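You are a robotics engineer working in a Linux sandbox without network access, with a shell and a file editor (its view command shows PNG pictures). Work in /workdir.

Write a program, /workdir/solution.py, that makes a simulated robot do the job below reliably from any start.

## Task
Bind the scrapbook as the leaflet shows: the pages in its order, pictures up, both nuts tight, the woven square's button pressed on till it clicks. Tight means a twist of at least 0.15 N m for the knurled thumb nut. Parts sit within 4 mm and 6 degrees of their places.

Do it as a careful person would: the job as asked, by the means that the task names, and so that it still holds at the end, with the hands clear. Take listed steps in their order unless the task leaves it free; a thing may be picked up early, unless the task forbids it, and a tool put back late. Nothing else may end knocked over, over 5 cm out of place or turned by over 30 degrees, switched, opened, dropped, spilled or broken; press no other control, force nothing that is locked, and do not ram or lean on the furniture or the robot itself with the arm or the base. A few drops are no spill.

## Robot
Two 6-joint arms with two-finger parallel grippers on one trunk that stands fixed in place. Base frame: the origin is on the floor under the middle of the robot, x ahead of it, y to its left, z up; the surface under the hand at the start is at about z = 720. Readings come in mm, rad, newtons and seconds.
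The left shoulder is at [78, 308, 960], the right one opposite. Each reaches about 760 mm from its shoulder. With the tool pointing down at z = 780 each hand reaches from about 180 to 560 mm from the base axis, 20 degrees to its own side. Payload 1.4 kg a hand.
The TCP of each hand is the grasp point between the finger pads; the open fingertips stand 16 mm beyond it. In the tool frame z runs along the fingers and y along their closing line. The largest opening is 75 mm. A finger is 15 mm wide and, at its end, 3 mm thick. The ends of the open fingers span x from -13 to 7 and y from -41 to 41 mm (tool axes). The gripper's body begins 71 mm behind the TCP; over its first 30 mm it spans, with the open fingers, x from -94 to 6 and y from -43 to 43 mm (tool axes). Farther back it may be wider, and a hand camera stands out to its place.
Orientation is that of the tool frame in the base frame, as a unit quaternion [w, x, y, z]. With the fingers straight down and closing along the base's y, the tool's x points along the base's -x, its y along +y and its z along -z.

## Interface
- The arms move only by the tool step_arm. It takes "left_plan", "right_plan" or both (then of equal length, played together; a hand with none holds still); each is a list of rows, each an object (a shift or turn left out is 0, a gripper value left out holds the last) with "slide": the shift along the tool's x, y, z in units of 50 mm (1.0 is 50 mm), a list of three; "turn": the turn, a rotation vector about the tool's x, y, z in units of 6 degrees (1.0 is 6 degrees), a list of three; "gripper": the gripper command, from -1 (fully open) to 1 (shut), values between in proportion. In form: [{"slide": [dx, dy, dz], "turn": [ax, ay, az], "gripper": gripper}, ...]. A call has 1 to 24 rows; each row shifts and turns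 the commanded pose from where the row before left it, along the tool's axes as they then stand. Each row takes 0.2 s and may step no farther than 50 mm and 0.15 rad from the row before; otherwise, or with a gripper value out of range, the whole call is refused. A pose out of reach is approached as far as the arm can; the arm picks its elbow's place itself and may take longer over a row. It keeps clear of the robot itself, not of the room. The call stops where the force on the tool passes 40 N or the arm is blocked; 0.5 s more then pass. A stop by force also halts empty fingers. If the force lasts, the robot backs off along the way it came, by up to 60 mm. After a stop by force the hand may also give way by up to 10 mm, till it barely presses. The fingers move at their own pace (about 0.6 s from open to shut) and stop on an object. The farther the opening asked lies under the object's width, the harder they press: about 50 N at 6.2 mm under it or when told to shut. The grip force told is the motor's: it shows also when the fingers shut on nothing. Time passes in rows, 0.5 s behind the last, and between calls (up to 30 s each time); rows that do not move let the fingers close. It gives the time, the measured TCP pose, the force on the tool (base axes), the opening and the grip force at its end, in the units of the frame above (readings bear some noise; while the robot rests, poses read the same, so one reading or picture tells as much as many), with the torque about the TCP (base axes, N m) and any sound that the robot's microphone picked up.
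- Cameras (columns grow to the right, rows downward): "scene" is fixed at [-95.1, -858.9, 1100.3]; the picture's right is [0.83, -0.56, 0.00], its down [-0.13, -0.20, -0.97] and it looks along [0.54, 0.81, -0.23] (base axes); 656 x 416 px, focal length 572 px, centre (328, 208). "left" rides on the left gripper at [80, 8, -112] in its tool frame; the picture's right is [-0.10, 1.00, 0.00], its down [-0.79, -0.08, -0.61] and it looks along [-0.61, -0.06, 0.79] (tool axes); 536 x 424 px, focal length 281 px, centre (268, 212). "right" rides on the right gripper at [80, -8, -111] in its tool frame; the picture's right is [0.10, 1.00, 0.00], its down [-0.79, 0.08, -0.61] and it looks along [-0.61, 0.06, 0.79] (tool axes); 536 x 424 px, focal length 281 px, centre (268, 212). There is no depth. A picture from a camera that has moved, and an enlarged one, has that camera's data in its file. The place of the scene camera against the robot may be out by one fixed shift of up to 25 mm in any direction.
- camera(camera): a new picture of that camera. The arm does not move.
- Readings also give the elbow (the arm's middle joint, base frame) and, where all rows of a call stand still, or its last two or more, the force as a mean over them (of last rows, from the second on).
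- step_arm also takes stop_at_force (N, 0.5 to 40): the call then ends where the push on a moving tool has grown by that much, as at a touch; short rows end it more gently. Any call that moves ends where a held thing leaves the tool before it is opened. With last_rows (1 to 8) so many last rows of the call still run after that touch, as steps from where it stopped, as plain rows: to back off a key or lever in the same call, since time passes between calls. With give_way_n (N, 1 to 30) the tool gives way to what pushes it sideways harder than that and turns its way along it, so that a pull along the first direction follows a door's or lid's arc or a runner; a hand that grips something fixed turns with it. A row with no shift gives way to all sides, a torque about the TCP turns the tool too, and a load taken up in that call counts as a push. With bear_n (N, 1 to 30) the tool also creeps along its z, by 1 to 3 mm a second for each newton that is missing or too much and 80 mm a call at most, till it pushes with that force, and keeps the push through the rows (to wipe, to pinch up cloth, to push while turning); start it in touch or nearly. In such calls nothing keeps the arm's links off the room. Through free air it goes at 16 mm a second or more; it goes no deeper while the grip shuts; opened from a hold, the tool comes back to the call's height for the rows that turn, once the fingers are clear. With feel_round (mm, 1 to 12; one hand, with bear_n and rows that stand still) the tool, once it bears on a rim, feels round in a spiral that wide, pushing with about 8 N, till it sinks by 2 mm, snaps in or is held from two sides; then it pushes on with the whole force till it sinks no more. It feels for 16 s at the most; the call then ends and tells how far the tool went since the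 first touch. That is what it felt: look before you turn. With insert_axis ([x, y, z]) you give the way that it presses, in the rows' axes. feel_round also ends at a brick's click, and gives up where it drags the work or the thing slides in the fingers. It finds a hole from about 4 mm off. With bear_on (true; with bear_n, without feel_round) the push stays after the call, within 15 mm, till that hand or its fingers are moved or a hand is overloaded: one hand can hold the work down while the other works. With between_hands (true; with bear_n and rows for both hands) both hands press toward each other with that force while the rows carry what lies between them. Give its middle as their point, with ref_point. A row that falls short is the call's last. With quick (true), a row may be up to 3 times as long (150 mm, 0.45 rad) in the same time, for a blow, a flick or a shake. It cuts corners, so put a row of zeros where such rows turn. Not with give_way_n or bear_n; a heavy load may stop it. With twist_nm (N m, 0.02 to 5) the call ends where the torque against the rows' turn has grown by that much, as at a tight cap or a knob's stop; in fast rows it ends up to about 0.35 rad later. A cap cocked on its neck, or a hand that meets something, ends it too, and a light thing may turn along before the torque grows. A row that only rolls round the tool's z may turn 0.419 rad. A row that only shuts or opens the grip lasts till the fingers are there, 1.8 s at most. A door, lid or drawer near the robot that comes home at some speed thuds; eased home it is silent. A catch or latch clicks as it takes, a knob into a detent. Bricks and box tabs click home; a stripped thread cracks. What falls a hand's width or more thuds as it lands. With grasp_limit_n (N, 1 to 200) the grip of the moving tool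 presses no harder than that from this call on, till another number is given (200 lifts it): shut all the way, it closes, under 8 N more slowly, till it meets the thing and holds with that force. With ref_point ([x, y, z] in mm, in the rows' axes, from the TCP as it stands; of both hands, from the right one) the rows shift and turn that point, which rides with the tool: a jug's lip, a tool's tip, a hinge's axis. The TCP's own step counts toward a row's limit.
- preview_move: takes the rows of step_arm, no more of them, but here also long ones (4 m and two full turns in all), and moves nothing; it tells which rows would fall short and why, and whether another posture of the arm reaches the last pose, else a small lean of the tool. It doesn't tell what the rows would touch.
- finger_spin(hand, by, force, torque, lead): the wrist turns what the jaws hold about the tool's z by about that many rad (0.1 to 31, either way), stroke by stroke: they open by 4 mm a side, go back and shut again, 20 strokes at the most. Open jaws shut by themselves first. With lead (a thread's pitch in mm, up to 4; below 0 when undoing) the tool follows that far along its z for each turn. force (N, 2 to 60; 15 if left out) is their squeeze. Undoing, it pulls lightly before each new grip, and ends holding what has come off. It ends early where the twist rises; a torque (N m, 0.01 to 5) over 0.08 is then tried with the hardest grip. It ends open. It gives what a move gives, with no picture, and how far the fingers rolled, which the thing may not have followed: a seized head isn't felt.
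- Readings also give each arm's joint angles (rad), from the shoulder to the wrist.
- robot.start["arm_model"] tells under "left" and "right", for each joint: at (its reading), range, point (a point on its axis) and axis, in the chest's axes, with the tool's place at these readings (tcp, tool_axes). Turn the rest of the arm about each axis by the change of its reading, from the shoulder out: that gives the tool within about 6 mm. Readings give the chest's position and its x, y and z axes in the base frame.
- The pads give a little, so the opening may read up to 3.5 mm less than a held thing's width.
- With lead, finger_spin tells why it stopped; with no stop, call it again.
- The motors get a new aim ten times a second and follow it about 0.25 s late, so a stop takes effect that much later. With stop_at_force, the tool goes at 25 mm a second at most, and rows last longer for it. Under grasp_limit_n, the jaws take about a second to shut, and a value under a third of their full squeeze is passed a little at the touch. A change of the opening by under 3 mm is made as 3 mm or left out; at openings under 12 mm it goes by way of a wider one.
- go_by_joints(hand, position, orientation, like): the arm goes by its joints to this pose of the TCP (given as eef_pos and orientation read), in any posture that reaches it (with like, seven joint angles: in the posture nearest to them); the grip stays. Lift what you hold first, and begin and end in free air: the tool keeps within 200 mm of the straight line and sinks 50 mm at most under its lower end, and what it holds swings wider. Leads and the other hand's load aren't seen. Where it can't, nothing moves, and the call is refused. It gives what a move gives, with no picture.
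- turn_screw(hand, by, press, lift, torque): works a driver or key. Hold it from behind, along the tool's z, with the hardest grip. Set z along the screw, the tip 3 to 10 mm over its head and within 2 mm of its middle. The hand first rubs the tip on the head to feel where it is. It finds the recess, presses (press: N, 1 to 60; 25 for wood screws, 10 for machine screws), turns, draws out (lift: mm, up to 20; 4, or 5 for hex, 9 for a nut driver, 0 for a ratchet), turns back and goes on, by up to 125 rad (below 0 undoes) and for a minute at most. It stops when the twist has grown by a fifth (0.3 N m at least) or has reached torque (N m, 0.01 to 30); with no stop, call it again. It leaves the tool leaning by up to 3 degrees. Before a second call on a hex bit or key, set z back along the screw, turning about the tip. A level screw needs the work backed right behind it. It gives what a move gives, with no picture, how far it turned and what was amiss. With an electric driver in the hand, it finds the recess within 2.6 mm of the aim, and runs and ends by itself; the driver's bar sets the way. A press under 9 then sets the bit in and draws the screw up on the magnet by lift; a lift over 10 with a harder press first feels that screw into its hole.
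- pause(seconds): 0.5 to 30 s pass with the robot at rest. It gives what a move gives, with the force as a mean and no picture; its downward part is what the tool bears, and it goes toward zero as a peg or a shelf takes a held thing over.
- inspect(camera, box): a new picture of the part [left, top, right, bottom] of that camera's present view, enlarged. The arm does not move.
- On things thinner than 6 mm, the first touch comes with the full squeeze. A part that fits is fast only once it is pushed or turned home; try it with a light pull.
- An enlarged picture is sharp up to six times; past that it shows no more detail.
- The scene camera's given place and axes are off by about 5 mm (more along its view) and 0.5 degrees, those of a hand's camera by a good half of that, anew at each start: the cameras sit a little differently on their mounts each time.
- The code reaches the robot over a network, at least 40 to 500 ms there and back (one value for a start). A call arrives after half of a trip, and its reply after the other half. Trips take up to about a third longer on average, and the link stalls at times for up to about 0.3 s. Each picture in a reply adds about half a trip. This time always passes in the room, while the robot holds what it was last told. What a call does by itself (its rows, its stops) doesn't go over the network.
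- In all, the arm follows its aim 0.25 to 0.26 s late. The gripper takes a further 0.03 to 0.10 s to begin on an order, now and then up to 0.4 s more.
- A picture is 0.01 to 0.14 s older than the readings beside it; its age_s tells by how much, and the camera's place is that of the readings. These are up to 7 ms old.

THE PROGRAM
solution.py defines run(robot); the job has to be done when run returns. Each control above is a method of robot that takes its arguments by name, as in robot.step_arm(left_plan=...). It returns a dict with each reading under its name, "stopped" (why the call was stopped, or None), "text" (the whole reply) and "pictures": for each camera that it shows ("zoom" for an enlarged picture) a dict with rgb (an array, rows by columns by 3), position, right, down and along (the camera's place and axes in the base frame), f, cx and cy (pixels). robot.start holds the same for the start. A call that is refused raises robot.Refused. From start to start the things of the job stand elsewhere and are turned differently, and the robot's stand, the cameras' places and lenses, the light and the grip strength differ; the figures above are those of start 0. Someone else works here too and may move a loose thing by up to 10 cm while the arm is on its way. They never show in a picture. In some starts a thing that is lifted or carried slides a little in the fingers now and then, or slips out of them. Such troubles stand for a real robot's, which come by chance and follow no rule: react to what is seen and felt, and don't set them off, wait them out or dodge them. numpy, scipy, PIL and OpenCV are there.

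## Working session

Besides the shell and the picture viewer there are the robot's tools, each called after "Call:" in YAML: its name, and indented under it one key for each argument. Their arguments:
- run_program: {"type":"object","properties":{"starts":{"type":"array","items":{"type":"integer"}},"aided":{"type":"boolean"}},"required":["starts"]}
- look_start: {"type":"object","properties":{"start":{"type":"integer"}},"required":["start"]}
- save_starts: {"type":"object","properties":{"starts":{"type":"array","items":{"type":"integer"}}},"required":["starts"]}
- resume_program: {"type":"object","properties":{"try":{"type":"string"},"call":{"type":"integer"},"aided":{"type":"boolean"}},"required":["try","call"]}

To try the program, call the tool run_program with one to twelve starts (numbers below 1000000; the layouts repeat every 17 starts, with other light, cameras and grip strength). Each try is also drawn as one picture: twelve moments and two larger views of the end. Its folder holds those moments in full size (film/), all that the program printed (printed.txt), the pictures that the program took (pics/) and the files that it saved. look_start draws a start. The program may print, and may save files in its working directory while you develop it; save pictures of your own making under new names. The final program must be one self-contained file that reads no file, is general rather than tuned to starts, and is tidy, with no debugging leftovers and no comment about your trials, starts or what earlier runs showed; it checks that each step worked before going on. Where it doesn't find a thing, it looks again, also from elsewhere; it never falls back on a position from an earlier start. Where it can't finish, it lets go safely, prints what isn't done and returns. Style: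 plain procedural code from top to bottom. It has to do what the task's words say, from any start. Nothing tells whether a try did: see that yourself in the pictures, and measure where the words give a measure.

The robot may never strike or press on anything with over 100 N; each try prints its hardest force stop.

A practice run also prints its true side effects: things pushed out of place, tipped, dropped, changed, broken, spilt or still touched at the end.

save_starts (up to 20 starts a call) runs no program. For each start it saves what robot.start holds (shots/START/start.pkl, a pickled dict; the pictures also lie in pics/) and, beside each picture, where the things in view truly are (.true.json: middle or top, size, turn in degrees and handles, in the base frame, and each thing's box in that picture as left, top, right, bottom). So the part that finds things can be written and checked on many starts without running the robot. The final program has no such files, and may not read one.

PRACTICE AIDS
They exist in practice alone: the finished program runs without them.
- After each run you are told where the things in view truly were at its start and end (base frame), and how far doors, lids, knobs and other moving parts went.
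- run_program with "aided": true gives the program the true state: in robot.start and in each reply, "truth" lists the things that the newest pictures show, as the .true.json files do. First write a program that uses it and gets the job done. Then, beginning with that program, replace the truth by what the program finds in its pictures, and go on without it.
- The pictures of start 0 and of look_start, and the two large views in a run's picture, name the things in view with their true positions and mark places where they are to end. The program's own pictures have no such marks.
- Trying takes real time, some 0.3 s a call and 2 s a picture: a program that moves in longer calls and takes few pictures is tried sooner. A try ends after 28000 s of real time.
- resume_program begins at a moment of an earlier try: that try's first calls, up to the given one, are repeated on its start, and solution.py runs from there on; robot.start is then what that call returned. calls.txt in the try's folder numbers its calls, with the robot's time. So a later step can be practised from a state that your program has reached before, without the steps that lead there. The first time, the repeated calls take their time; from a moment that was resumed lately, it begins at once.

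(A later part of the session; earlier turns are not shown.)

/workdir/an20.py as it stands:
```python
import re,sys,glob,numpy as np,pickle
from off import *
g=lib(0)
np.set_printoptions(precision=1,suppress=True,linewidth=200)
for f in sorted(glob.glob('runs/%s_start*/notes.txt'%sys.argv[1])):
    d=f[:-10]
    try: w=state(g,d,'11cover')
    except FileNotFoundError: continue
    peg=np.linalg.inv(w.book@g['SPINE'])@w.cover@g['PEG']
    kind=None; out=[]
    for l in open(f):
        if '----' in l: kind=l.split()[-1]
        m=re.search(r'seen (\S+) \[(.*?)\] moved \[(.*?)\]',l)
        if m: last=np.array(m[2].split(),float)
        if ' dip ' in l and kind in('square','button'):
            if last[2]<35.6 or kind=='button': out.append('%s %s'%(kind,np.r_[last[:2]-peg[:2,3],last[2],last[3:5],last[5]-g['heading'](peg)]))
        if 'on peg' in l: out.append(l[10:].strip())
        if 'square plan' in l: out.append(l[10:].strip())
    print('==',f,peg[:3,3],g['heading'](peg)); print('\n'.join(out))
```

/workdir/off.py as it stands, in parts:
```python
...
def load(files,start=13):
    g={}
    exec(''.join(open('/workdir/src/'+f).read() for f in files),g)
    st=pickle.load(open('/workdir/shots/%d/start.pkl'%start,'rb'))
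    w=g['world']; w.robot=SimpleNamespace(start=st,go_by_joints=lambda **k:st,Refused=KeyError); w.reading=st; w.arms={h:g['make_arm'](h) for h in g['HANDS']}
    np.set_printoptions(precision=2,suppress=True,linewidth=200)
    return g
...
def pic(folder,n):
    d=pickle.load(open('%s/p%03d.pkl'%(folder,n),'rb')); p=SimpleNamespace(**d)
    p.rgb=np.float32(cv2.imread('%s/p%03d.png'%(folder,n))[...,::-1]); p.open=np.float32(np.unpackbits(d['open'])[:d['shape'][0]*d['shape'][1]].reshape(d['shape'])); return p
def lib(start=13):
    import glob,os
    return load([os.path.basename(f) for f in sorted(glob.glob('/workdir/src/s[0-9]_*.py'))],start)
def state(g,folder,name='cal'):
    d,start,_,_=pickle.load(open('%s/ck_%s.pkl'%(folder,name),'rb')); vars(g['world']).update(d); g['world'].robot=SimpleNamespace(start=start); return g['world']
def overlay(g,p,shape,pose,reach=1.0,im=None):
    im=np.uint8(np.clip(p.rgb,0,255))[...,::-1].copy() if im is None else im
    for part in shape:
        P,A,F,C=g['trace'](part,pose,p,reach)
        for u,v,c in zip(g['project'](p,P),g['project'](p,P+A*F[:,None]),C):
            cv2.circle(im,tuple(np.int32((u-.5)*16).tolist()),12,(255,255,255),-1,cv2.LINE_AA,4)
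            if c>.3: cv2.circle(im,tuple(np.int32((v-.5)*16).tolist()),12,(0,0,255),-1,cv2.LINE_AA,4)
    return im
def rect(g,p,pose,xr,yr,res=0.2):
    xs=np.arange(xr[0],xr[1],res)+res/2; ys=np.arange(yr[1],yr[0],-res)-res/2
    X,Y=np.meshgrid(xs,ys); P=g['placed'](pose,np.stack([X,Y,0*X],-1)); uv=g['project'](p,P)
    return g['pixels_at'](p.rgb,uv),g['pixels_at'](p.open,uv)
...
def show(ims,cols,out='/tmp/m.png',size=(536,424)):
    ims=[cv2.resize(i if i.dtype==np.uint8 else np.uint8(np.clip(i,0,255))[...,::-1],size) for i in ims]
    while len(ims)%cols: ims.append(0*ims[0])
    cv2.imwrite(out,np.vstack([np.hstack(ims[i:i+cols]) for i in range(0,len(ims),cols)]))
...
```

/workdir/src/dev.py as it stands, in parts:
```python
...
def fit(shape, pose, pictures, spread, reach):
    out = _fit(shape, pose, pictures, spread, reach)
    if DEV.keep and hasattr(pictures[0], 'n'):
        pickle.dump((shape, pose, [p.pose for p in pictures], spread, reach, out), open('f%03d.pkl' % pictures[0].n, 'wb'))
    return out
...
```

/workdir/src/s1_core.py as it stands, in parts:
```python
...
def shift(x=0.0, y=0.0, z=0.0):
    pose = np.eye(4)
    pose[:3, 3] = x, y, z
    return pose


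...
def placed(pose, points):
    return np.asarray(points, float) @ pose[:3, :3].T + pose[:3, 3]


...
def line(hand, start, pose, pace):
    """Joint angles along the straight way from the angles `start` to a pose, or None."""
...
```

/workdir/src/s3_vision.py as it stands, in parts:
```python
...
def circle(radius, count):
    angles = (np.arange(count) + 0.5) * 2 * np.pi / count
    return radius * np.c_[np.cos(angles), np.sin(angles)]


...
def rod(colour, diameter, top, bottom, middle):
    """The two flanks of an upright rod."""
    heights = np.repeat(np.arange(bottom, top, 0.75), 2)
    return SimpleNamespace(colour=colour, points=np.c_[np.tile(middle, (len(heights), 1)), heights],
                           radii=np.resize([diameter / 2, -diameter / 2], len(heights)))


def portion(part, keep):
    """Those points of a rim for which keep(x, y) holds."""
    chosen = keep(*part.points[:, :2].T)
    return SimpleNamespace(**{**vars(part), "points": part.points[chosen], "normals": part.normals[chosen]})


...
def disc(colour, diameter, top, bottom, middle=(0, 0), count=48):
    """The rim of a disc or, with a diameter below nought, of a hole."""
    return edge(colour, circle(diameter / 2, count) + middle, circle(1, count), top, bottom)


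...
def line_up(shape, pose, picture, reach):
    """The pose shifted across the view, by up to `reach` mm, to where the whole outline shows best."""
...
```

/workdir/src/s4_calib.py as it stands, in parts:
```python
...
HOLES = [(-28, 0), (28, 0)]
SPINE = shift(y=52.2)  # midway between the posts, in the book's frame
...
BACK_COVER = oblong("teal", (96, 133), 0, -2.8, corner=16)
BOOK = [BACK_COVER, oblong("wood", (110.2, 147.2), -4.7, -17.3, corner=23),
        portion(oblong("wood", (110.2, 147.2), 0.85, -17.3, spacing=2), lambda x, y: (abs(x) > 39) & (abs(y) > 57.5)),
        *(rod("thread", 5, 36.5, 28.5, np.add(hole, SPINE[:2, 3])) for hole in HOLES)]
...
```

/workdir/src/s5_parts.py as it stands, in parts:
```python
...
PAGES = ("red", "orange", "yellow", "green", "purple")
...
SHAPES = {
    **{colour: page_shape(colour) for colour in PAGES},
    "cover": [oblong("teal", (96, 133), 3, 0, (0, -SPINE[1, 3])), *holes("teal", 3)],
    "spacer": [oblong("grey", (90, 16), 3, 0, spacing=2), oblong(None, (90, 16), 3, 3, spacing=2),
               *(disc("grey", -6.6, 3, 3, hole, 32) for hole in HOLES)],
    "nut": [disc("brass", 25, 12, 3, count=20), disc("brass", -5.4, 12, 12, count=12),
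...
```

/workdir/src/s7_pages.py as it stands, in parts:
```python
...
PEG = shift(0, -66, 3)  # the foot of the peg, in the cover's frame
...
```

```bash
cd /workdir && ls -t *.py | head -8; for f in $(ls -t x1*.py an2*.py | head -4); do echo "== $f"; cat $f; done
```

```text
solution.py
an27.py
an26.py
an25.py
an24.py
an23.py
an22.py
an21.py
== an27.py
import pickle,sys,numpy as np
np.set_printoptions(precision=1,suppress=True,linewidth=200,sign=' ',floatmode='fixed')
L=pickle.load(open('runs/032_start%s/log.pkl'%sys.argv[1],'rb'))
for h,aim,q,J,F,T,t in L:
    if float(sys.argv[2])<t<float(sys.argv[3]): print(h[0],'%.0f'%t,(aim-q)*1000,(J@(aim-q))*[1,1,1,57,57,57],F)
== an26.py
import re,sys,glob,numpy as np
np.set_printoptions(precision=1,suppress=True,linewidth=200,sign=' ',floatmode='fixed')
for f in sorted(glob.glob('runs/%s_start*/notes.txt'%sys.argv[1])):
    kind=None; out=[]
    for l in list(open(f))+['---- end']:
        if '----' in l:
            if len(out)>=int(sys.argv[3]) and kind in sys.argv[2].split(','): print(f[9:17],kind); print('\n'.join(out[:20]))
            kind=l.split()[-1]; out=[]
        m=re.search(r'seen (\S+) \[(.*?)\] moved \[(.*?)\]',l)
        if m: last=np.array(m[2].split(),float); mv=np.array(m[3].split(),float)
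        m=re.search(r'dip (\d+) \[(.*?)\] \[(.*?)\] \[(.*?)\]',l)
        if m: a,b,c=(np.array(m[i].split(),float) for i in (2,3,4)); out.append('  %2s aside %s cmd %s -> %s yaw %.1f (lead %.1f) moved %s F %s'%(m[1],a,a+b[:2],last[:3],last[5],b[2],mv,c))
== an25.py
import re,sys,glob,numpy as np,pickle,collections
from off import *
from numpy.linalg import inv,norm
g=lib(0); globals().update({k:g[k] for k in 'placed shift gap portion fit SHAPES BOOK SPINE HOLES PAGES heading turn line_up'.split()})
def along(eye,pose,h):
    ray=pose[:3,3]-eye; return shift(*ray*(h-pose[2,3])/ray[2])@pose
def unseen(eye,points,stack):
    spots=points+np.linspace(0.005,0.3,40)[:,None,None]*(eye-points)
    return ((np.abs(spots[...,0])<45)&(np.abs(spots[...,1])<62.5)&(spots[...,2]<stack)).any(0)
R=collections.defaultdict(list); L=collections.defaultdict(list)
for s in '102 103 104 105 106 107 108 112 113 116 117'.split():
    d='runs/032_start'+s; w=state(g,d,'00cal'); stack=1.6; top=[]; kind=None
    for l in open(d+'/notes.txt'):
        n=int(re.search(r'p(\d+)',l)[1])
        if '----' in l: kind=l.split()[-1]; first=True; Z=collections.defaultdict(list)
        if ' laid ' in l: laid=n
        if 'checkpoint' in l and kind in PAGES+('spacer',):
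            if kind in PAGES:
                shape,pose,poses,spread,reach,out=pickle.load(open('%s/f%03d.pkl'%(d,laid),'rb'))
                L[kind].append(gap(np.eye(4),inv(w.book@SPINE)@out[0])*[1,1,1,57,57,57])
                P=inv(w.book)@along(poses[0][:3,3],out[0],w.book[2,3]+stack)
                mk=lambda P:[SimpleNamespace(**{**vars(p),'points':placed(P,p.points)}) for p in SHAPES[kind][:3]]
                tops={'level':mk(shift(*P[:3,3])@turn(z=heading(P))),'slid':mk(P),'raw':mk(inv(w.book)@out[0]),'none':[]}
            stack+=1.85 if kind in PAGES else 3
        m=re.search(r'seen (\S+) \[(.*?)\] moved',l)
        if m: lastn=n
        if ' dip ' in l and kind=='spacer':
            shape,pose,poses,spread,reach,out=pickle.load(open('%s/f%03d.pkl'%(d,lastn),'rb'))
            raw=inv(C['old'])@out[0]; ok=(inv(w.book@SPINE)@out[0])[2,3]<34
            for k,c in C.items():
                b=(inv(w.book@SPINE)@c@raw)[:3,3]; e=placed(inv(w.book@SPINE)@c,p.pose[:3,3])-[0,0,38]
                if not ok: Z[k].append(b[2])
                else: R[k].append((*b[:2],np.median(Z[k]) if Z[k] else np.nan,*(e[:2]/e[2])))
        if ' watch ' in l and kind=='spacer' and first:
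            first=False
            p=pic(d,n); shape,pose,poses,spread,reach,out=pickle.load(open('%s/f%03d.pkl'%(d,n),'rb')); p.pose=poses[0]
            C={'old':w.book@inv(out[0])}; eye=placed(inv(w.book),p.pose[:3,3])
            jig=[q for q in [portion(q,lambda x,y:~unseen(eye,q.points,stack)) for q in BOOK[:3]] if len(q.points)]
            for k,top in tops.items():
                for nm,sh,spr in (('',jig+top,(2,2,2,.6,.6,.6)),('+posts',jig+top+BOOK[3:],(2,2,2,.6,.6,.6)),(' alone',top,(2,2,2,.6,.6,.6)),(' stiff',jig+top,(.2,.2,.2,.05,.05,.1))):
                    if not sh: continue
                    st=w.book if nm!=' stiff' else line_up(sh,w.book,p,4)
                    C[k+nm]=w.book@inv(fit(sh,st,[p],spr,4 if nm!=' stiff' else 2)[0])
for k,v in L.items(): print(k,np.mean(v,0),np.std(v,0))
for k,r in R.items():
    r=np.array(r); c=~np.isnan(r[:,2]); res=r[c,:2]-r[c,3:]*(r[c,2:3]-np.mean(r[c,2]))
    print('%-12s'%k,'xy',r[:,:2].mean(0),r[:,:2].std(0),'z %.1f %.2f'%(r[c,2].mean(),r[c,2].std()),'multi',r[c,:2].std(0),'ray-corrected',res.mean(0),res.std(0))
== an24.py
import re,sys,glob,numpy as np,pickle
from off import *
from numpy.linalg import inv,norm
g=lib(0); globals().update({k:g[k] for k in 'placed shift gap portion fit SHAPES BOOK SPINE HOLES PAGES heading turn line_up'.split()})
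def along(eye,pose,h):
    ray=pose[:3,3]-eye; return shift(*ray*(h-pose[2,3])/ray[2])@pose
def unseen(eye,points,stack):
    spots=points+np.linspace(0.005,0.3,40)[:,None,None]*(eye-points)
    return ((np.abs(spots[...,0])<45)&(np.abs(spots[...,1])<62.5)&(spots[...,2]<stack)).any(0)
ims=[]; R=[]
for s in sys.argv[1:]:
    d='runs/032_start'+s; w=state(g,d,'00cal'); stack=1.6; top=[]; kind=None
    for l in open(d+'/notes.txt'):
        n=int(re.search(r'p(\d+)',l)[1])
        if '----' in l: kind=l.split()[-1]; first=True
        if ' laid ' in l: laid=n
        if 'checkpoint' in l and kind in PAGES+('spacer',):
            top=[]
            if kind in PAGES:
                shape,pose,poses,spread,reach,out=pickle.load(open('%s/f%03d.pkl'%(d,laid),'rb'))
                P=inv(w.book)@along(poses[0][:3,3],out[0],w.book[2,3]+stack); P=shift(*P[:3,3])@turn(z=heading(P))
                top=[SimpleNamespace(**{**vars(p),'points':placed(P,p.points)}) for p in SHAPES[kind][:3]]
            stack+=1.85 if kind in PAGES else 3
        m=re.search(r'seen (\S+) \[(.*?)\] moved',l)
        if m: lastn=n
        if ' dip ' in l and kind=='spacer':
            shape,pose,poses,spread,reach,out=pickle.load(open('%s/f%03d.pkl'%(d,lastn),'rb'))
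            raw=inv(old)@out[0]; a=(inv(w.book@SPINE)@out[0])[:3,3]; b=(inv(w.book@SPINE)@new@raw)[:3,3]
            R.append((a[2]<35,*a,*b))
        if ' watch ' in l and kind=='spacer' and first:
            first=False
            p=pic(d,n); shape,pose,poses,spread,reach,out=pickle.load(open('%s/f%03d.pkl'%(d,n),'rb')); p.pose=poses[0]
            old=w.book@inv(out[0]); eye=placed(inv(w.book),p.pose[:3,3])
            sh=[portion(q,lambda x,y:~unseen(eye,q.points,stack)) for q in BOOK[:3]]+top
            sh=[q for q in sh if len(q.points)]
            seen,share=fit(sh,w.book,[p],(2,2,2,.6,.6,.6),4); new=w.book@inv(seen)
            print(s,n,'%.2f'%share,gap(w.book,out[0])[:3],gap(w.book,seen)*[1,1,1,57,57,57])
            row=[]
            for h in HOLES:
                tip=seen@SPINE@shift(*h,37.6)
                ray=tip[:3,3]-p.pose[:3,3]; ray/=np.linalg.norm(ray); u=np.cross(ray,[0,0,1]); u/=np.linalg.norm(u); v=np.cross(u,ray)
                F=np.eye(4); F[:3,:3]=np.c_[u,v,-ray]; F[:3,3]=tip[:3,3]
                im,_=rect(g,p,F,(-6.5,6.5),(-10,6),0.1); im=np.uint8(np.clip(im,0,255))[...,::-1].copy()
                for q in placed(np.linalg.inv(F)@tip,np.c_[g['circle'](2.5,16),np.zeros(16)]):
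                    cv2.circle(im,(int((q[0]+6.5)*10),int((6-q[1])*10)),1,(255,0,255),-1)
                row.append(im)
            im=np.hstack(row); cv2.putText(im,'%s %d'%(s,n),(3,12),0,.4,(255,255,255),1); ims.append(im)
R=np.array(R); ok=R[:,0]>0
print('success xy old',R[ok,1:3].mean(0),R[ok,1:3].std(0),'new',R[ok,4:6].mean(0),R[ok,4:6].std(0))
print('contact z old',R[~ok,3].mean(),R[~ok,3].std(),'new',R[~ok,6].mean(),R[~ok,6].std())
show(ims,6,size=(260,160))
```

```bash
cd /workdir && cat > an28.py <<'EOF'
import re,sys,glob,numpy as np,pickle,collections
from off import *
from numpy.linalg import inv,norm
g=lib(0); globals().update({k:g[k] for k in 'placed shift gap portion fit SHAPES BOOK SPINE HOLES PAGES heading turn line_up rod disc circle'.split()})
R=collections.defaultdict(list); ims=[]
for s in '102 103 104 105 107 108 112 113 116 117'.split():
    d='runs/032_start'+s; w=state(g,d,'00cal'); kind=None; post=None
    for l in open(d+'/notes.txt'):
        n=int(re.search(r'p(\d+)',l)[1])
        if '----' in l: kind=l.split()[-1]; post=None
        if ' post ' in l: post=n
        if ' seen ' in l: lastn=n
        if ' dip ' in l and kind=='nut' and post:
            shape,pose,poses,spread,reach,out=pickle.load(open('%s/f%03d.pkl'%(d,lastn),'rb'))
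            b=(inv(w.book@SPINE)@out[0])[:3,3]
            if b[2]<34.5 and out[1]>.7:
                p=pic(d,post); shape,pose,poses,spread,reach,o=pickle.load(open('%s/f%03d.pkl'%(d,post),'rb')); p.pose=poses[0]
                nom=w.book@SPINE@shift(28*np.sign(b[0]),0,38.8); eye=p.pose[:3,3]
                v=nom[:3,3]-eye; el=np.degrees(np.arcsin(-v[2]/norm(v))); v[2]=0; v/=norm(v); lat=np.cross(v,[0,0,1])
                along=lambda P: shift(*(P[:3,3]-eye)*(nom[2,3]-P[2,3])/(P[2,3]-eye[2]))@P
                C={'nom':nom,'old':o[0],'slid':along(o[0])}
                sh=[rod(None,4.8,-2,-9,(0,0))]
                C['flanks']=fit(sh,nom,[p],(.7,.7,.01,.01,.01,.01),2)[0]
                for nm,col in (('arc',None),('arcc','thread')):
                  for dia in (4.8,):
                    top=disc(col,dia,0,0,count=24); far=(top.normals@nom[:3,:3].T)@v>0.3
                    sh=[rod(col,4.8,-2,-9,(0,0)),portion(top,lambda x,y:far)]
                    C[nm]=along(fit(sh,line_up(sh,nom,p,2),[p],(.7,.7,.01,.01,.01,.01),1)[0])
                for k,P in C.items():
                    e=out[0][:3,3]-P[:3,3]; R[k].append((e@v,e@lat))
                print(s,post,'el %.0f'%el,*['%s %s'%(k,np.round(r[-1],1)) for k,r in R.items()])
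                ray=nom[:3,3]-eye; ray/=norm(ray); u=np.cross(ray,[0,0,1]); u/=norm(u); F=np.eye(4); F[:3,:3]=np.c_[u,np.cross(u,ray),-ray]; F[:3,3]=nom[:3,3]
                im,_=rect(g,p,F,(-8,8),(-10,6),0.08); im=np.uint8(np.clip(im,0,255))[...,::-1].copy()
                for q in placed(inv(F)@nom,np.c_[circle(2.4,16),np.zeros(16)]): cv2.circle(im,(int((q[0]+8)/.08),int((6-q[1])/.08)),1,(255,0,255),-1)
                cv2.putText(im,s,(3,12),0,.4,(255,255,255),1); ims.append(im); post=None
for k,r in R.items(): print(k,np.mean(r,0),np.std(r,0))
show(ims,7,size=(200,200))
EOF
python3 an28.py
```

```text
102 187 el 56 nom [-0.2  0.7] old [1.3 0.2] slid [2.  0.2] flanks [-0.2  0.2] arc [0.4 0.2] arcc [0.5 0.2]
102 225 el 56 nom [ 0.  -0.2] old [ 1.6 -0.1] slid [ 2.4 -0.1] flanks [ 0.  -0.1] arc [ 0.5 -0. ] arcc [ 0.6 -0. ]
103 163 el 55 nom [-0.5  0.3] old [ 1.1 -0.3] slid [ 1.8 -0.3] flanks [-0.5 -0.2] arc [ 0.5 -0.3] arcc [ 0.5 -0.3]
103 199 el 53 nom [-0.4  0.6] old [-1.1  0. ] slid [-1.6  0. ] flanks [-0.4  0.1] arc [0.7 0. ] arcc [0.7 0. ]
104 166 el 46 nom [-0.3 -1. ] old [ 1.1 -0.4] slid [ 2.3 -0.4] flanks [-0.3 -0.5] arc [-0.1 -0.3] arcc [-0.1 -0.3]
104 209 el 22 nom [-0.4 -0.8] old [-0.5  0.1] slid [-1.2  0.1] flanks [-0.4 -0. ] arc [-2.3  0.1] arcc [4.3 0. ]
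105 158 el 55 nom [ 0.3 -0.2] old [ 0.1 -0.2] slid [ 0.1 -0.2] flanks [ 0.3 -0.2] arc [ 0.9 -0.2] arcc [ 1.  -0.1]
105 198 el 55 nom [-0.2 -0.1] old [-1.5  0.1] slid [-2.2  0.1] flanks [-0.2 -0. ] arc [1.2 0.1] arcc [1.3 0.1]
107 167 el 55 nom [ 0.1 -0.2] old [-0.6  0. ] slid [-0.9  0. ] flanks [ 0.1 -0.1] arc [0.6 0. ] arcc [0.7 0.1]
108 170 el 49 nom [-0.4  0.3] old [-1.9  0.3] slid [-3.   0.3] flanks [-0.4  0.3] arc [0.3 0.3] arcc [0.3 0.3]
108 211 el 40 nom [0.1 0.4] old [-1.1  0.1] slid [-2.7  0.1] flanks [0.1 0.2] arc [1.8 0.2] arcc [1.9 0.2]
112 184 el 25 nom [-0.7  0.3] old [-0.2  0. ] slid [2.1 0. ] flanks [-0.7  0.1] arc [-0.4  0. ] arcc [-0.3  0. ]
112 232 el 55 nom [-0.8  0.3] old [-1.2  0.1] slid [-1.4  0.1] flanks [-0.8  0.1] arc [0.8 0.1] arcc [0.8 0.1]
113 162 el 42 nom [-0.6  0.4] old [0.7 0.2] slid [2.2 0.2] flanks [-0.6  0.2] arc [0.2 0.2] arcc [0.2 0.2]
113 205 el 41 nom [-1.6  0.3] old [-2.8  0.2] slid [-4.3  0.2] flanks [-1.6  0.2] arc [0.4 0.2] arcc [0.4 0.2]
116 190 el 56 nom [ 0.2 -0.7] old [ 1.8 -0.1] slid [ 2.5 -0.1] flanks [ 0.2 -0.2] arc [ 0.4 -0.1] arcc [ 0.5 -0. ]
116 233 el 22 nom [-1.  -1.4] old [-0.9 -0.3] slid [-0.4 -0.3] flanks [-1.  -0.4] arc [ 2.  -0.3] arcc [ 1.9 -0.3]
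117 174 el 54 nom [-0.1  0.4] old [-1.6  0.6] slid [-2.4  0.6] flanks [-0.1  0.4] arc [0.6 0.6] arcc [0.6 0.6]
117 211 el 30 nom [-1.5 -1.8] old [-0.8 -0.2] slid [ 1.1 -0.2] flanks [-1.4 -0.4] arc [-0.4 -0.3] arcc [ 1.3 -0.2]
nom [-0.42 -0.14] [0.51 0.68]
old [-0.34  0.  ] [1.27 0.22]
slid [-0.2  0. ] [2.13 0.22]
flanks [-0.42 -0.01] [0.51 0.25]
arc [0.43 0.03] [0.88 0.23]
arcc [0.9  0.04] [0.97 0.23]
```

View /tmp/m.png

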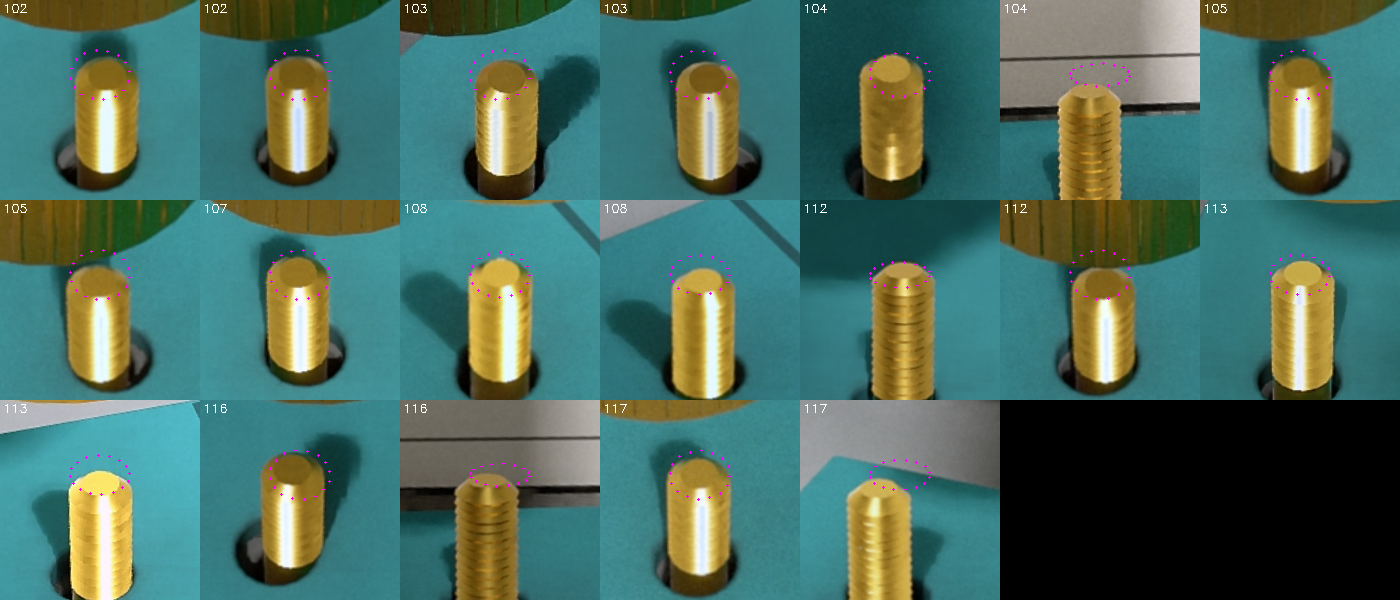

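```bash
cd /workdir && cat > an29.py <<'EOF'
import re,sys,glob,numpy as np,collections
np.set_printoptions(precision=2,suppress=True,linewidth=200)
R=collections.defaultdict(list)
for f in sorted(glob.glob('runs/%s_start*/notes.txt'%sys.argv[1])):
    for l in open(f):
        if '----' in l: kind=l.split()[-1]; kind='page' if kind in 'red orange yellow green purple'.split() else kind
        m=re.search(r'\b(seen|laid|near|cover|nut|share|post|bearings) (\d\.\d\d)',l)
        if m and 'kind' in dir(): R[(kind,'watch' if 'watch' in l else m[1])].append(float(m[2]))
for k in sorted(R): print(k,len(R[k]),np.percentile(R[k],[0,2,5,10,25,50,90]))
EOF
python3 an29.py 032; python3 an20.py 032 | cut -c1-200 | head -60
```

```text
('button', 'cover') 43 [0.57 0.59 0.59 0.62 0.65 0.7  0.74]
('button', 'near') 11 [0.06 0.07 0.08 0.11 0.12 0.82 0.83]
('button', 'seen') 25 [0.67 0.67 0.68 0.68 0.7  0.72 0.79]
('button', 'share') 32 [0.15 0.19 0.22 0.24 0.3  0.36 0.83]
('cover', 'laid') 13 [0.67 0.7  0.74 0.78 0.8  0.82 0.83]
('cover', 'near') 20 [0.45 0.46 0.47 0.5  0.52 0.71 0.87]
('cover', 'seen') 69 [0.63 0.68 0.72 0.76 0.79 0.81 0.88]
('cover', 'share') 20 [0.54 0.54 0.54 0.61 0.63 0.73 0.93]
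('cover', 'watch') 13 [0.26 0.28 0.32 0.36 0.4  0.46 0.56]
('nut', 'cover') 200 [0.02 0.23 0.27 0.31 0.52 0.71 0.85]
('nut', 'near') 21 [0.17 0.4  0.75 0.87 0.9  0.91 0.92]
('nut', 'nut') 360 [0.27 0.79 0.8  0.81 0.83 0.84 0.86]
('nut', 'post') 24 [0.49 0.5  0.51 0.51 0.56 0.57 0.57]
('nut', 'seen') 189 [0.37 0.43 0.46 0.52 0.63 0.77 0.87]
('nut', 'share') 27 [0.34 0.36 0.38 0.43 0.83 0.86 0.9 ]
('page', 'laid') 53 [0.7  0.79 0.8  0.82 0.85 0.89 0.91]
('page', 'seen') 224 [0.74 0.81 0.83 0.85 0.88 0.91 0.94]
('page', 'share') 59 [0.15 0.31 0.32 0.64 0.73 0.79 0.81]
('page', 'watch') 54 [0.44 0.46 0.5  0.54 0.57 0.64 0.8 ]
('spacer', 'laid') 62 [0.44 0.47 0.53 0.73 0.81 0.86 0.9 ]
('spacer', 'near') 53 [0.85 0.86 0.87 0.88 0.91 0.95 0.95]
('spacer', 'seen') 249 [0.58 0.76 0.79 0.81 0.86 0.88 0.92]
('spacer', 'share') 56 [0.21 0.45 0.72 0.81 0.83 0.95 0.95]
('spacer', 'watch') 62 [0.27 0.29 0.32 0.36 0.41 0.5  0.65]
('square', 'cover') 226 [0.37 0.46 0.48 0.49 0.51 0.54 0.64]
('square', 'near') 7 [0.86 0.86 0.87 0.87 0.89 0.89 0.91]
('square', 'seen') 210 [0.79 0.82 0.84 0.84 0.86 0.89 0.9 ]
('square', 'share') 7 [0.68 0.7  0.73 0.78 0.85 0.86 0.91]
== runs/032_start102/notes.txt [ -0.2 -65.7  28. ] -0.15297648796992522

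== runs/032_start103/notes.txt [ -1.1 -67.5  28. ] -0.03435521656875716
square plan 0.8648514790471583 -90 left 15
square [ 0.4 -0.2 32.3  0.1 -0.1 -0. ]
on peg square 0.91 [ 0.15 -0.26 -0.37 -0.36  0.09  0.54]
button [  0.8  -1.4  34.2  -0.1  -0.8 -19.9]
button [  1.   -1.4  33.9  -0.1  -0.6 -20.1]
on peg button 0.77 [ 1.   -0.25 -0.16  0.09  0.5  -0.  ]
on peg square 0.75 [ 1.16  0.03 -0.67  0.24 -0.72  0.61]
== runs/032_start104/notes.txt [ -1.9 -64.7  28. ] 0.1680026565849194
square plan 1.0 0 left 40
square [ 3.5  2.2 32.1 -0.6 -0.1  0.1]
on peg square 0.90 [ 0.36  0.4  -0.58 -0.33 -0.05 -0.43]
== runs/032_start105/notes.txt [ -1.1 -66.6  28. ] -0.2901444591436304
square plan 0.991 -90 left 10
square [-0.6 -1.  30.1 -0.3 -0.1 -0.1]
on peg square 0.91 [-0.44 -0.72 -0.1  -0.48 -0.16  0.  ]
button [-0.3 -0.3 35.5 -0.1  0.6  0. ]
on peg button 0.82 [ 1.47 -0.09 -0.42 -0.1   0.58 -0.  ]
on peg square 0.76 [ 0.96 -0.19 -1.11  0.09 -0.75 -0.1 ]
== runs/032_start107/notes.txt [ -1.  -66.2  28. ] -0.0014412066376804987

== runs/032_start108/notes.txt [ -0.6 -65.   28. ] 0.03655166349033627
square plan 0.996614907762473 0 left 35
square [ 1.5 -0.4 33.2 -0.2 -0.4  0. ]
on peg square 0.82 [ 0.54 -0.5  -0.07  0.19  0.79  0.91]
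button [ 2.3 -0.5 32.1  0.2 -0.8  0. ]
on peg button 0.82 [ 1.22 -0.19  0.32 -0.14  0.64 -0.  ]
on peg square 0.70 [ 1.01 -0.49 -0.51  0.05  0.14  0.68]
== runs/032_start112/notes.txt [ -1.2 -65.4  28. ] -0.27526095893170843

== runs/032_start113/notes.txt [ -0.4 -66.1  28. ] 0.12108864301275575
square plan 1.0 0 left 35
square [ 1.5 -0.3 33.5  0.1 -1.   1.1]
on peg square 0.91 [ 0.09 -0.12 -0.51 -0.24  0.27  1.47]
button [ 2.3  0.1 32.   0.1 -0.6 10. ]
on peg button 0.83 [ 1.61 -0.05 -0.18 -0.47  0.88  0.  ]
on peg square 0.73 [ 1.26 -0.38 -0.88 -0.53 -0.12  1.25]
== runs/032_start116/notes.txt [ -1.2 -64.3  28. ] -0.20528718445348793
square plan 0.991 -90 left 35
square [-0.5  1.4 30.4 -0.1  0.3 -0.1]
on peg square 0.91 [ 0.01  0.94 -0.34 -0.55 -0.17  0.19]
button [  0.9  -1.2  31.4  -0.7  -1.9 -40.1]
on peg button 0.79 [ 0.64 -1.11  0.07  0.6   0.25 -0.  ]
on peg square 0.72 [ 0.2  -1.07  0.05  0.19 -0.13  0.23]
== runs/032_start117/notes.txt [ -1.8 -65.6  28. ] -0.5669512749224995
square plan 1.0 0 left 25
square [ 1.4 -0.6 33.  -0.2  0.3  0.4]
on peg square 0.84 [ 1.16  0.01 -0.09  0.25  0.67  1.24]
button [ 3.  -0.5 33.9 -0.1 -2.5 -0.3]
on peg button 0.80 [ 1.4  -0.55  0.7  -0.41  1.38  0.  ]
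on peg square 0.66 [ 1.04 -0.26 -0.12 -0.87  0.71 -0.18]
```

```bash
cd /workdir && cat > an30.py <<'EOF'
import re,sys,glob,numpy as np,pickle,collections
from off import *
from numpy.linalg import inv,norm
g=lib(0); globals().update({k:g[k] for k in 'placed shift gap portion fit SHAPES BOOK SPINE HOLES PAGES heading turn line_up rod disc circle BACK_COVER PEG'.split()})
R=collections.defaultdict(list); ims=[]
for s in '102 103 104 105 107 108 112 113 116 117'.split():
    d='runs/032_start'+s; w=state(g,d,'11cover'); kind=None
    front=SimpleNamespace(**vars(SHAPES['cover'][0])); front.points=placed(inv(w.book)@w.cover,front.points)
    for l in open(d+'/notes.txt'):
        n=int(re.search(r'p(\d+)',l)[1])
        if '----' in l: kind=l.split()[-1]
        if '  cover ' in l: cov=n
        if ' seen ' in l: lastn=n
        if ' dip ' in l and kind in('nut','square','button'):
            shape,pose,poses,spread,reach,out=pickle.load(open('%s/f%03d.pkl'%(d,lastn),'rb'))
            b=(inv(w.book@SPINE)@out[0])[:3,3]
            if b[2]<34.5 and out[1]>.65:
                p=pic(d,cov); shape,pose,poses,spread,reach,o=pickle.load(open('%s/f%03d.pkl'%(d,cov),'rb')); p.pose=poses[0]
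                old=w.cover@inv(o[0]); raw=inv(old)@out[0]; eye=placed(inv(w.book),p.pose[:3,3])
                off=[((eye-q.points)*q.normals).sum(1)*w.stack/(eye[2]-w.stack) for q in (front,BACK_COVER)]
                V={'old':[portion(front,lambda x,y:off[0]<0),portion(BACK_COVER,lambda x,y:off[1]>0)],
                   'both':[portion(front,lambda x,y:(off[0]<0)|(off[0]>9)),portion(BACK_COVER,lambda x,y:off[1]>0)],
                   'front':[portion(front,lambda x,y:(off[0]<0)|(off[0]>9)),portion(BACK_COVER,lambda x,y:(off[1]>0)&(off[1]<12))]}
                nom=w.book@SPINE@shift(28*np.sign(b[0]),0,0) if kind=='nut' else w.cover@PEG
                v=nom[:3,3]-p.pose[:3,3]; el=np.degrees(np.arcsin(-v[2]/norm(v))); v[2]=0; v/=norm(v); lat=np.cross(v,[0,0,1]); line=[]
                for k,sh in V.items():
                    sh=[q for q in sh if len(q.points)]
                    seen,share=fit(sh,w.book,[p],(2,2,1,.4,.4,.6),6); P=w.book@inv(seen)@raw; e=P[:3,3]-nom[:3,3]
                    R[kind,k].append((e@v,e@lat,P[2,3]-w.book[2,3],share)); line.append('%s %s'%(k,np.round(R[kind,k][-1],1)))
                if kind!='nut':
                    print(s,kind,'el %.0f'%el,*line)
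                    if kind=='square': ims.append(overlay(g,p,sh,seen))
for k in sorted(R): print(k,np.mean(R[k],0),np.std(R[k],0))
show(ims[:6],3)
EOF
python3 an30.py
```

```text
103 square el 46 old [ 0.1 -0.4 32.4  0.9] both [ 0.1 -0.4 32.4  0.9] front [ 0.1 -0.4 32.4  0.9]
103 button el 50 old [ 1.2  0.9 34.2  0.7] both [ 0.8  1.1 34.3  0.8] front [ 0.8  1.1 34.3  0.8]
103 button el 50 old [ 1.5  0.8 33.9  0.7] both [ 1.1  1.1 33.9  0.8] front [ 1.1  1.1 33.9  0.8]
104 square el 24 old [ 3.5 -2.4 32.1  0.5] both [ 5.  -0.9 30.6  0.4] front [ 0.8 -1.4 31.9  0.6]
105 square el 50 old [ 0.9  0.6 30.2  0.9] both [ 0.9  0.6 30.2  0.9] front [ 0.9  0.6 30.2  0.9]
108 square el 25 old [ 1.5  0.3 33.2  0.5] both [ 1.1  0.3 33.   0.5] front [ 0.1  0.3 33.2  0.6]
108 button el 35 old [ 2.3  0.4 32.1  0.7] both [ 2.1  0.6 31.9  0.7] front [ 1.2  0.2 32.4  0.7]
113 square el 25 old [ 1.4  0.  33.6  0.5] both [ 0.1 -0.1 33.7  0.5] front [-0.1 -0.  33.7  0.6]
113 button el 45 old [ 2.2  0.4 32.1  0.7] both [ 0.7 -0.2 32.7  0.6] front [ 0.7 -0.2 32.7  0.7]
116 square el 26 old [-1.2  0.6 30.4  0.8] both [ 0.3  0.6 30.2  0.8] front [ 0.3  0.6 30.2  0.8]
116 button el 39 old [ 1.5  0.2 31.4  0.8] both [ 1.3  0.5 31.5  0.8] front [ 1.3  0.5 31.5  0.8]
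117 square el 35 old [ 1.4  0.3 33.   0.6] both [-1.1  0.1 33.6  0.6] front [-1.2  0.1 33.7  0.7]
117 button el 34 old [ 2.9  0.5 34.   0.6] both [ 2.3  0.5 33.5  0.5] front [ 0.1 -0.3 35.   0.7]
('button', 'both') [ 1.38  0.59 32.96  0.7 ] [0.6  0.42 1.02 0.12]
('button', 'front') [ 0.87  0.39 33.31  0.76] [0.41 0.55 1.2  0.05]
('button', 'old') [ 1.94  0.56 32.95  0.71] [0.58 0.25 1.11 0.05]
('nut', 'both') [-1.16 -0.01 33.17  0.75] [1.83 1.04 0.63 0.1 ]
('nut', 'front') [-0.83 -0.07 33.09  0.76] [0.9  0.91 0.6  0.12]
('nut', 'old') [-0.51  0.04 32.93  0.74] [0.69 1.04 1.01 0.13]
('square', 'both') [ 0.92  0.04 31.96  0.65] [1.8  0.5  1.48 0.17]
('square', 'front') [ 0.12 -0.03 32.18  0.7 ] [0.65 0.65 1.4  0.13]
('square', 'old') [ 1.07 -0.13 32.12  0.67] [1.33 0.97 1.26 0.15]
```

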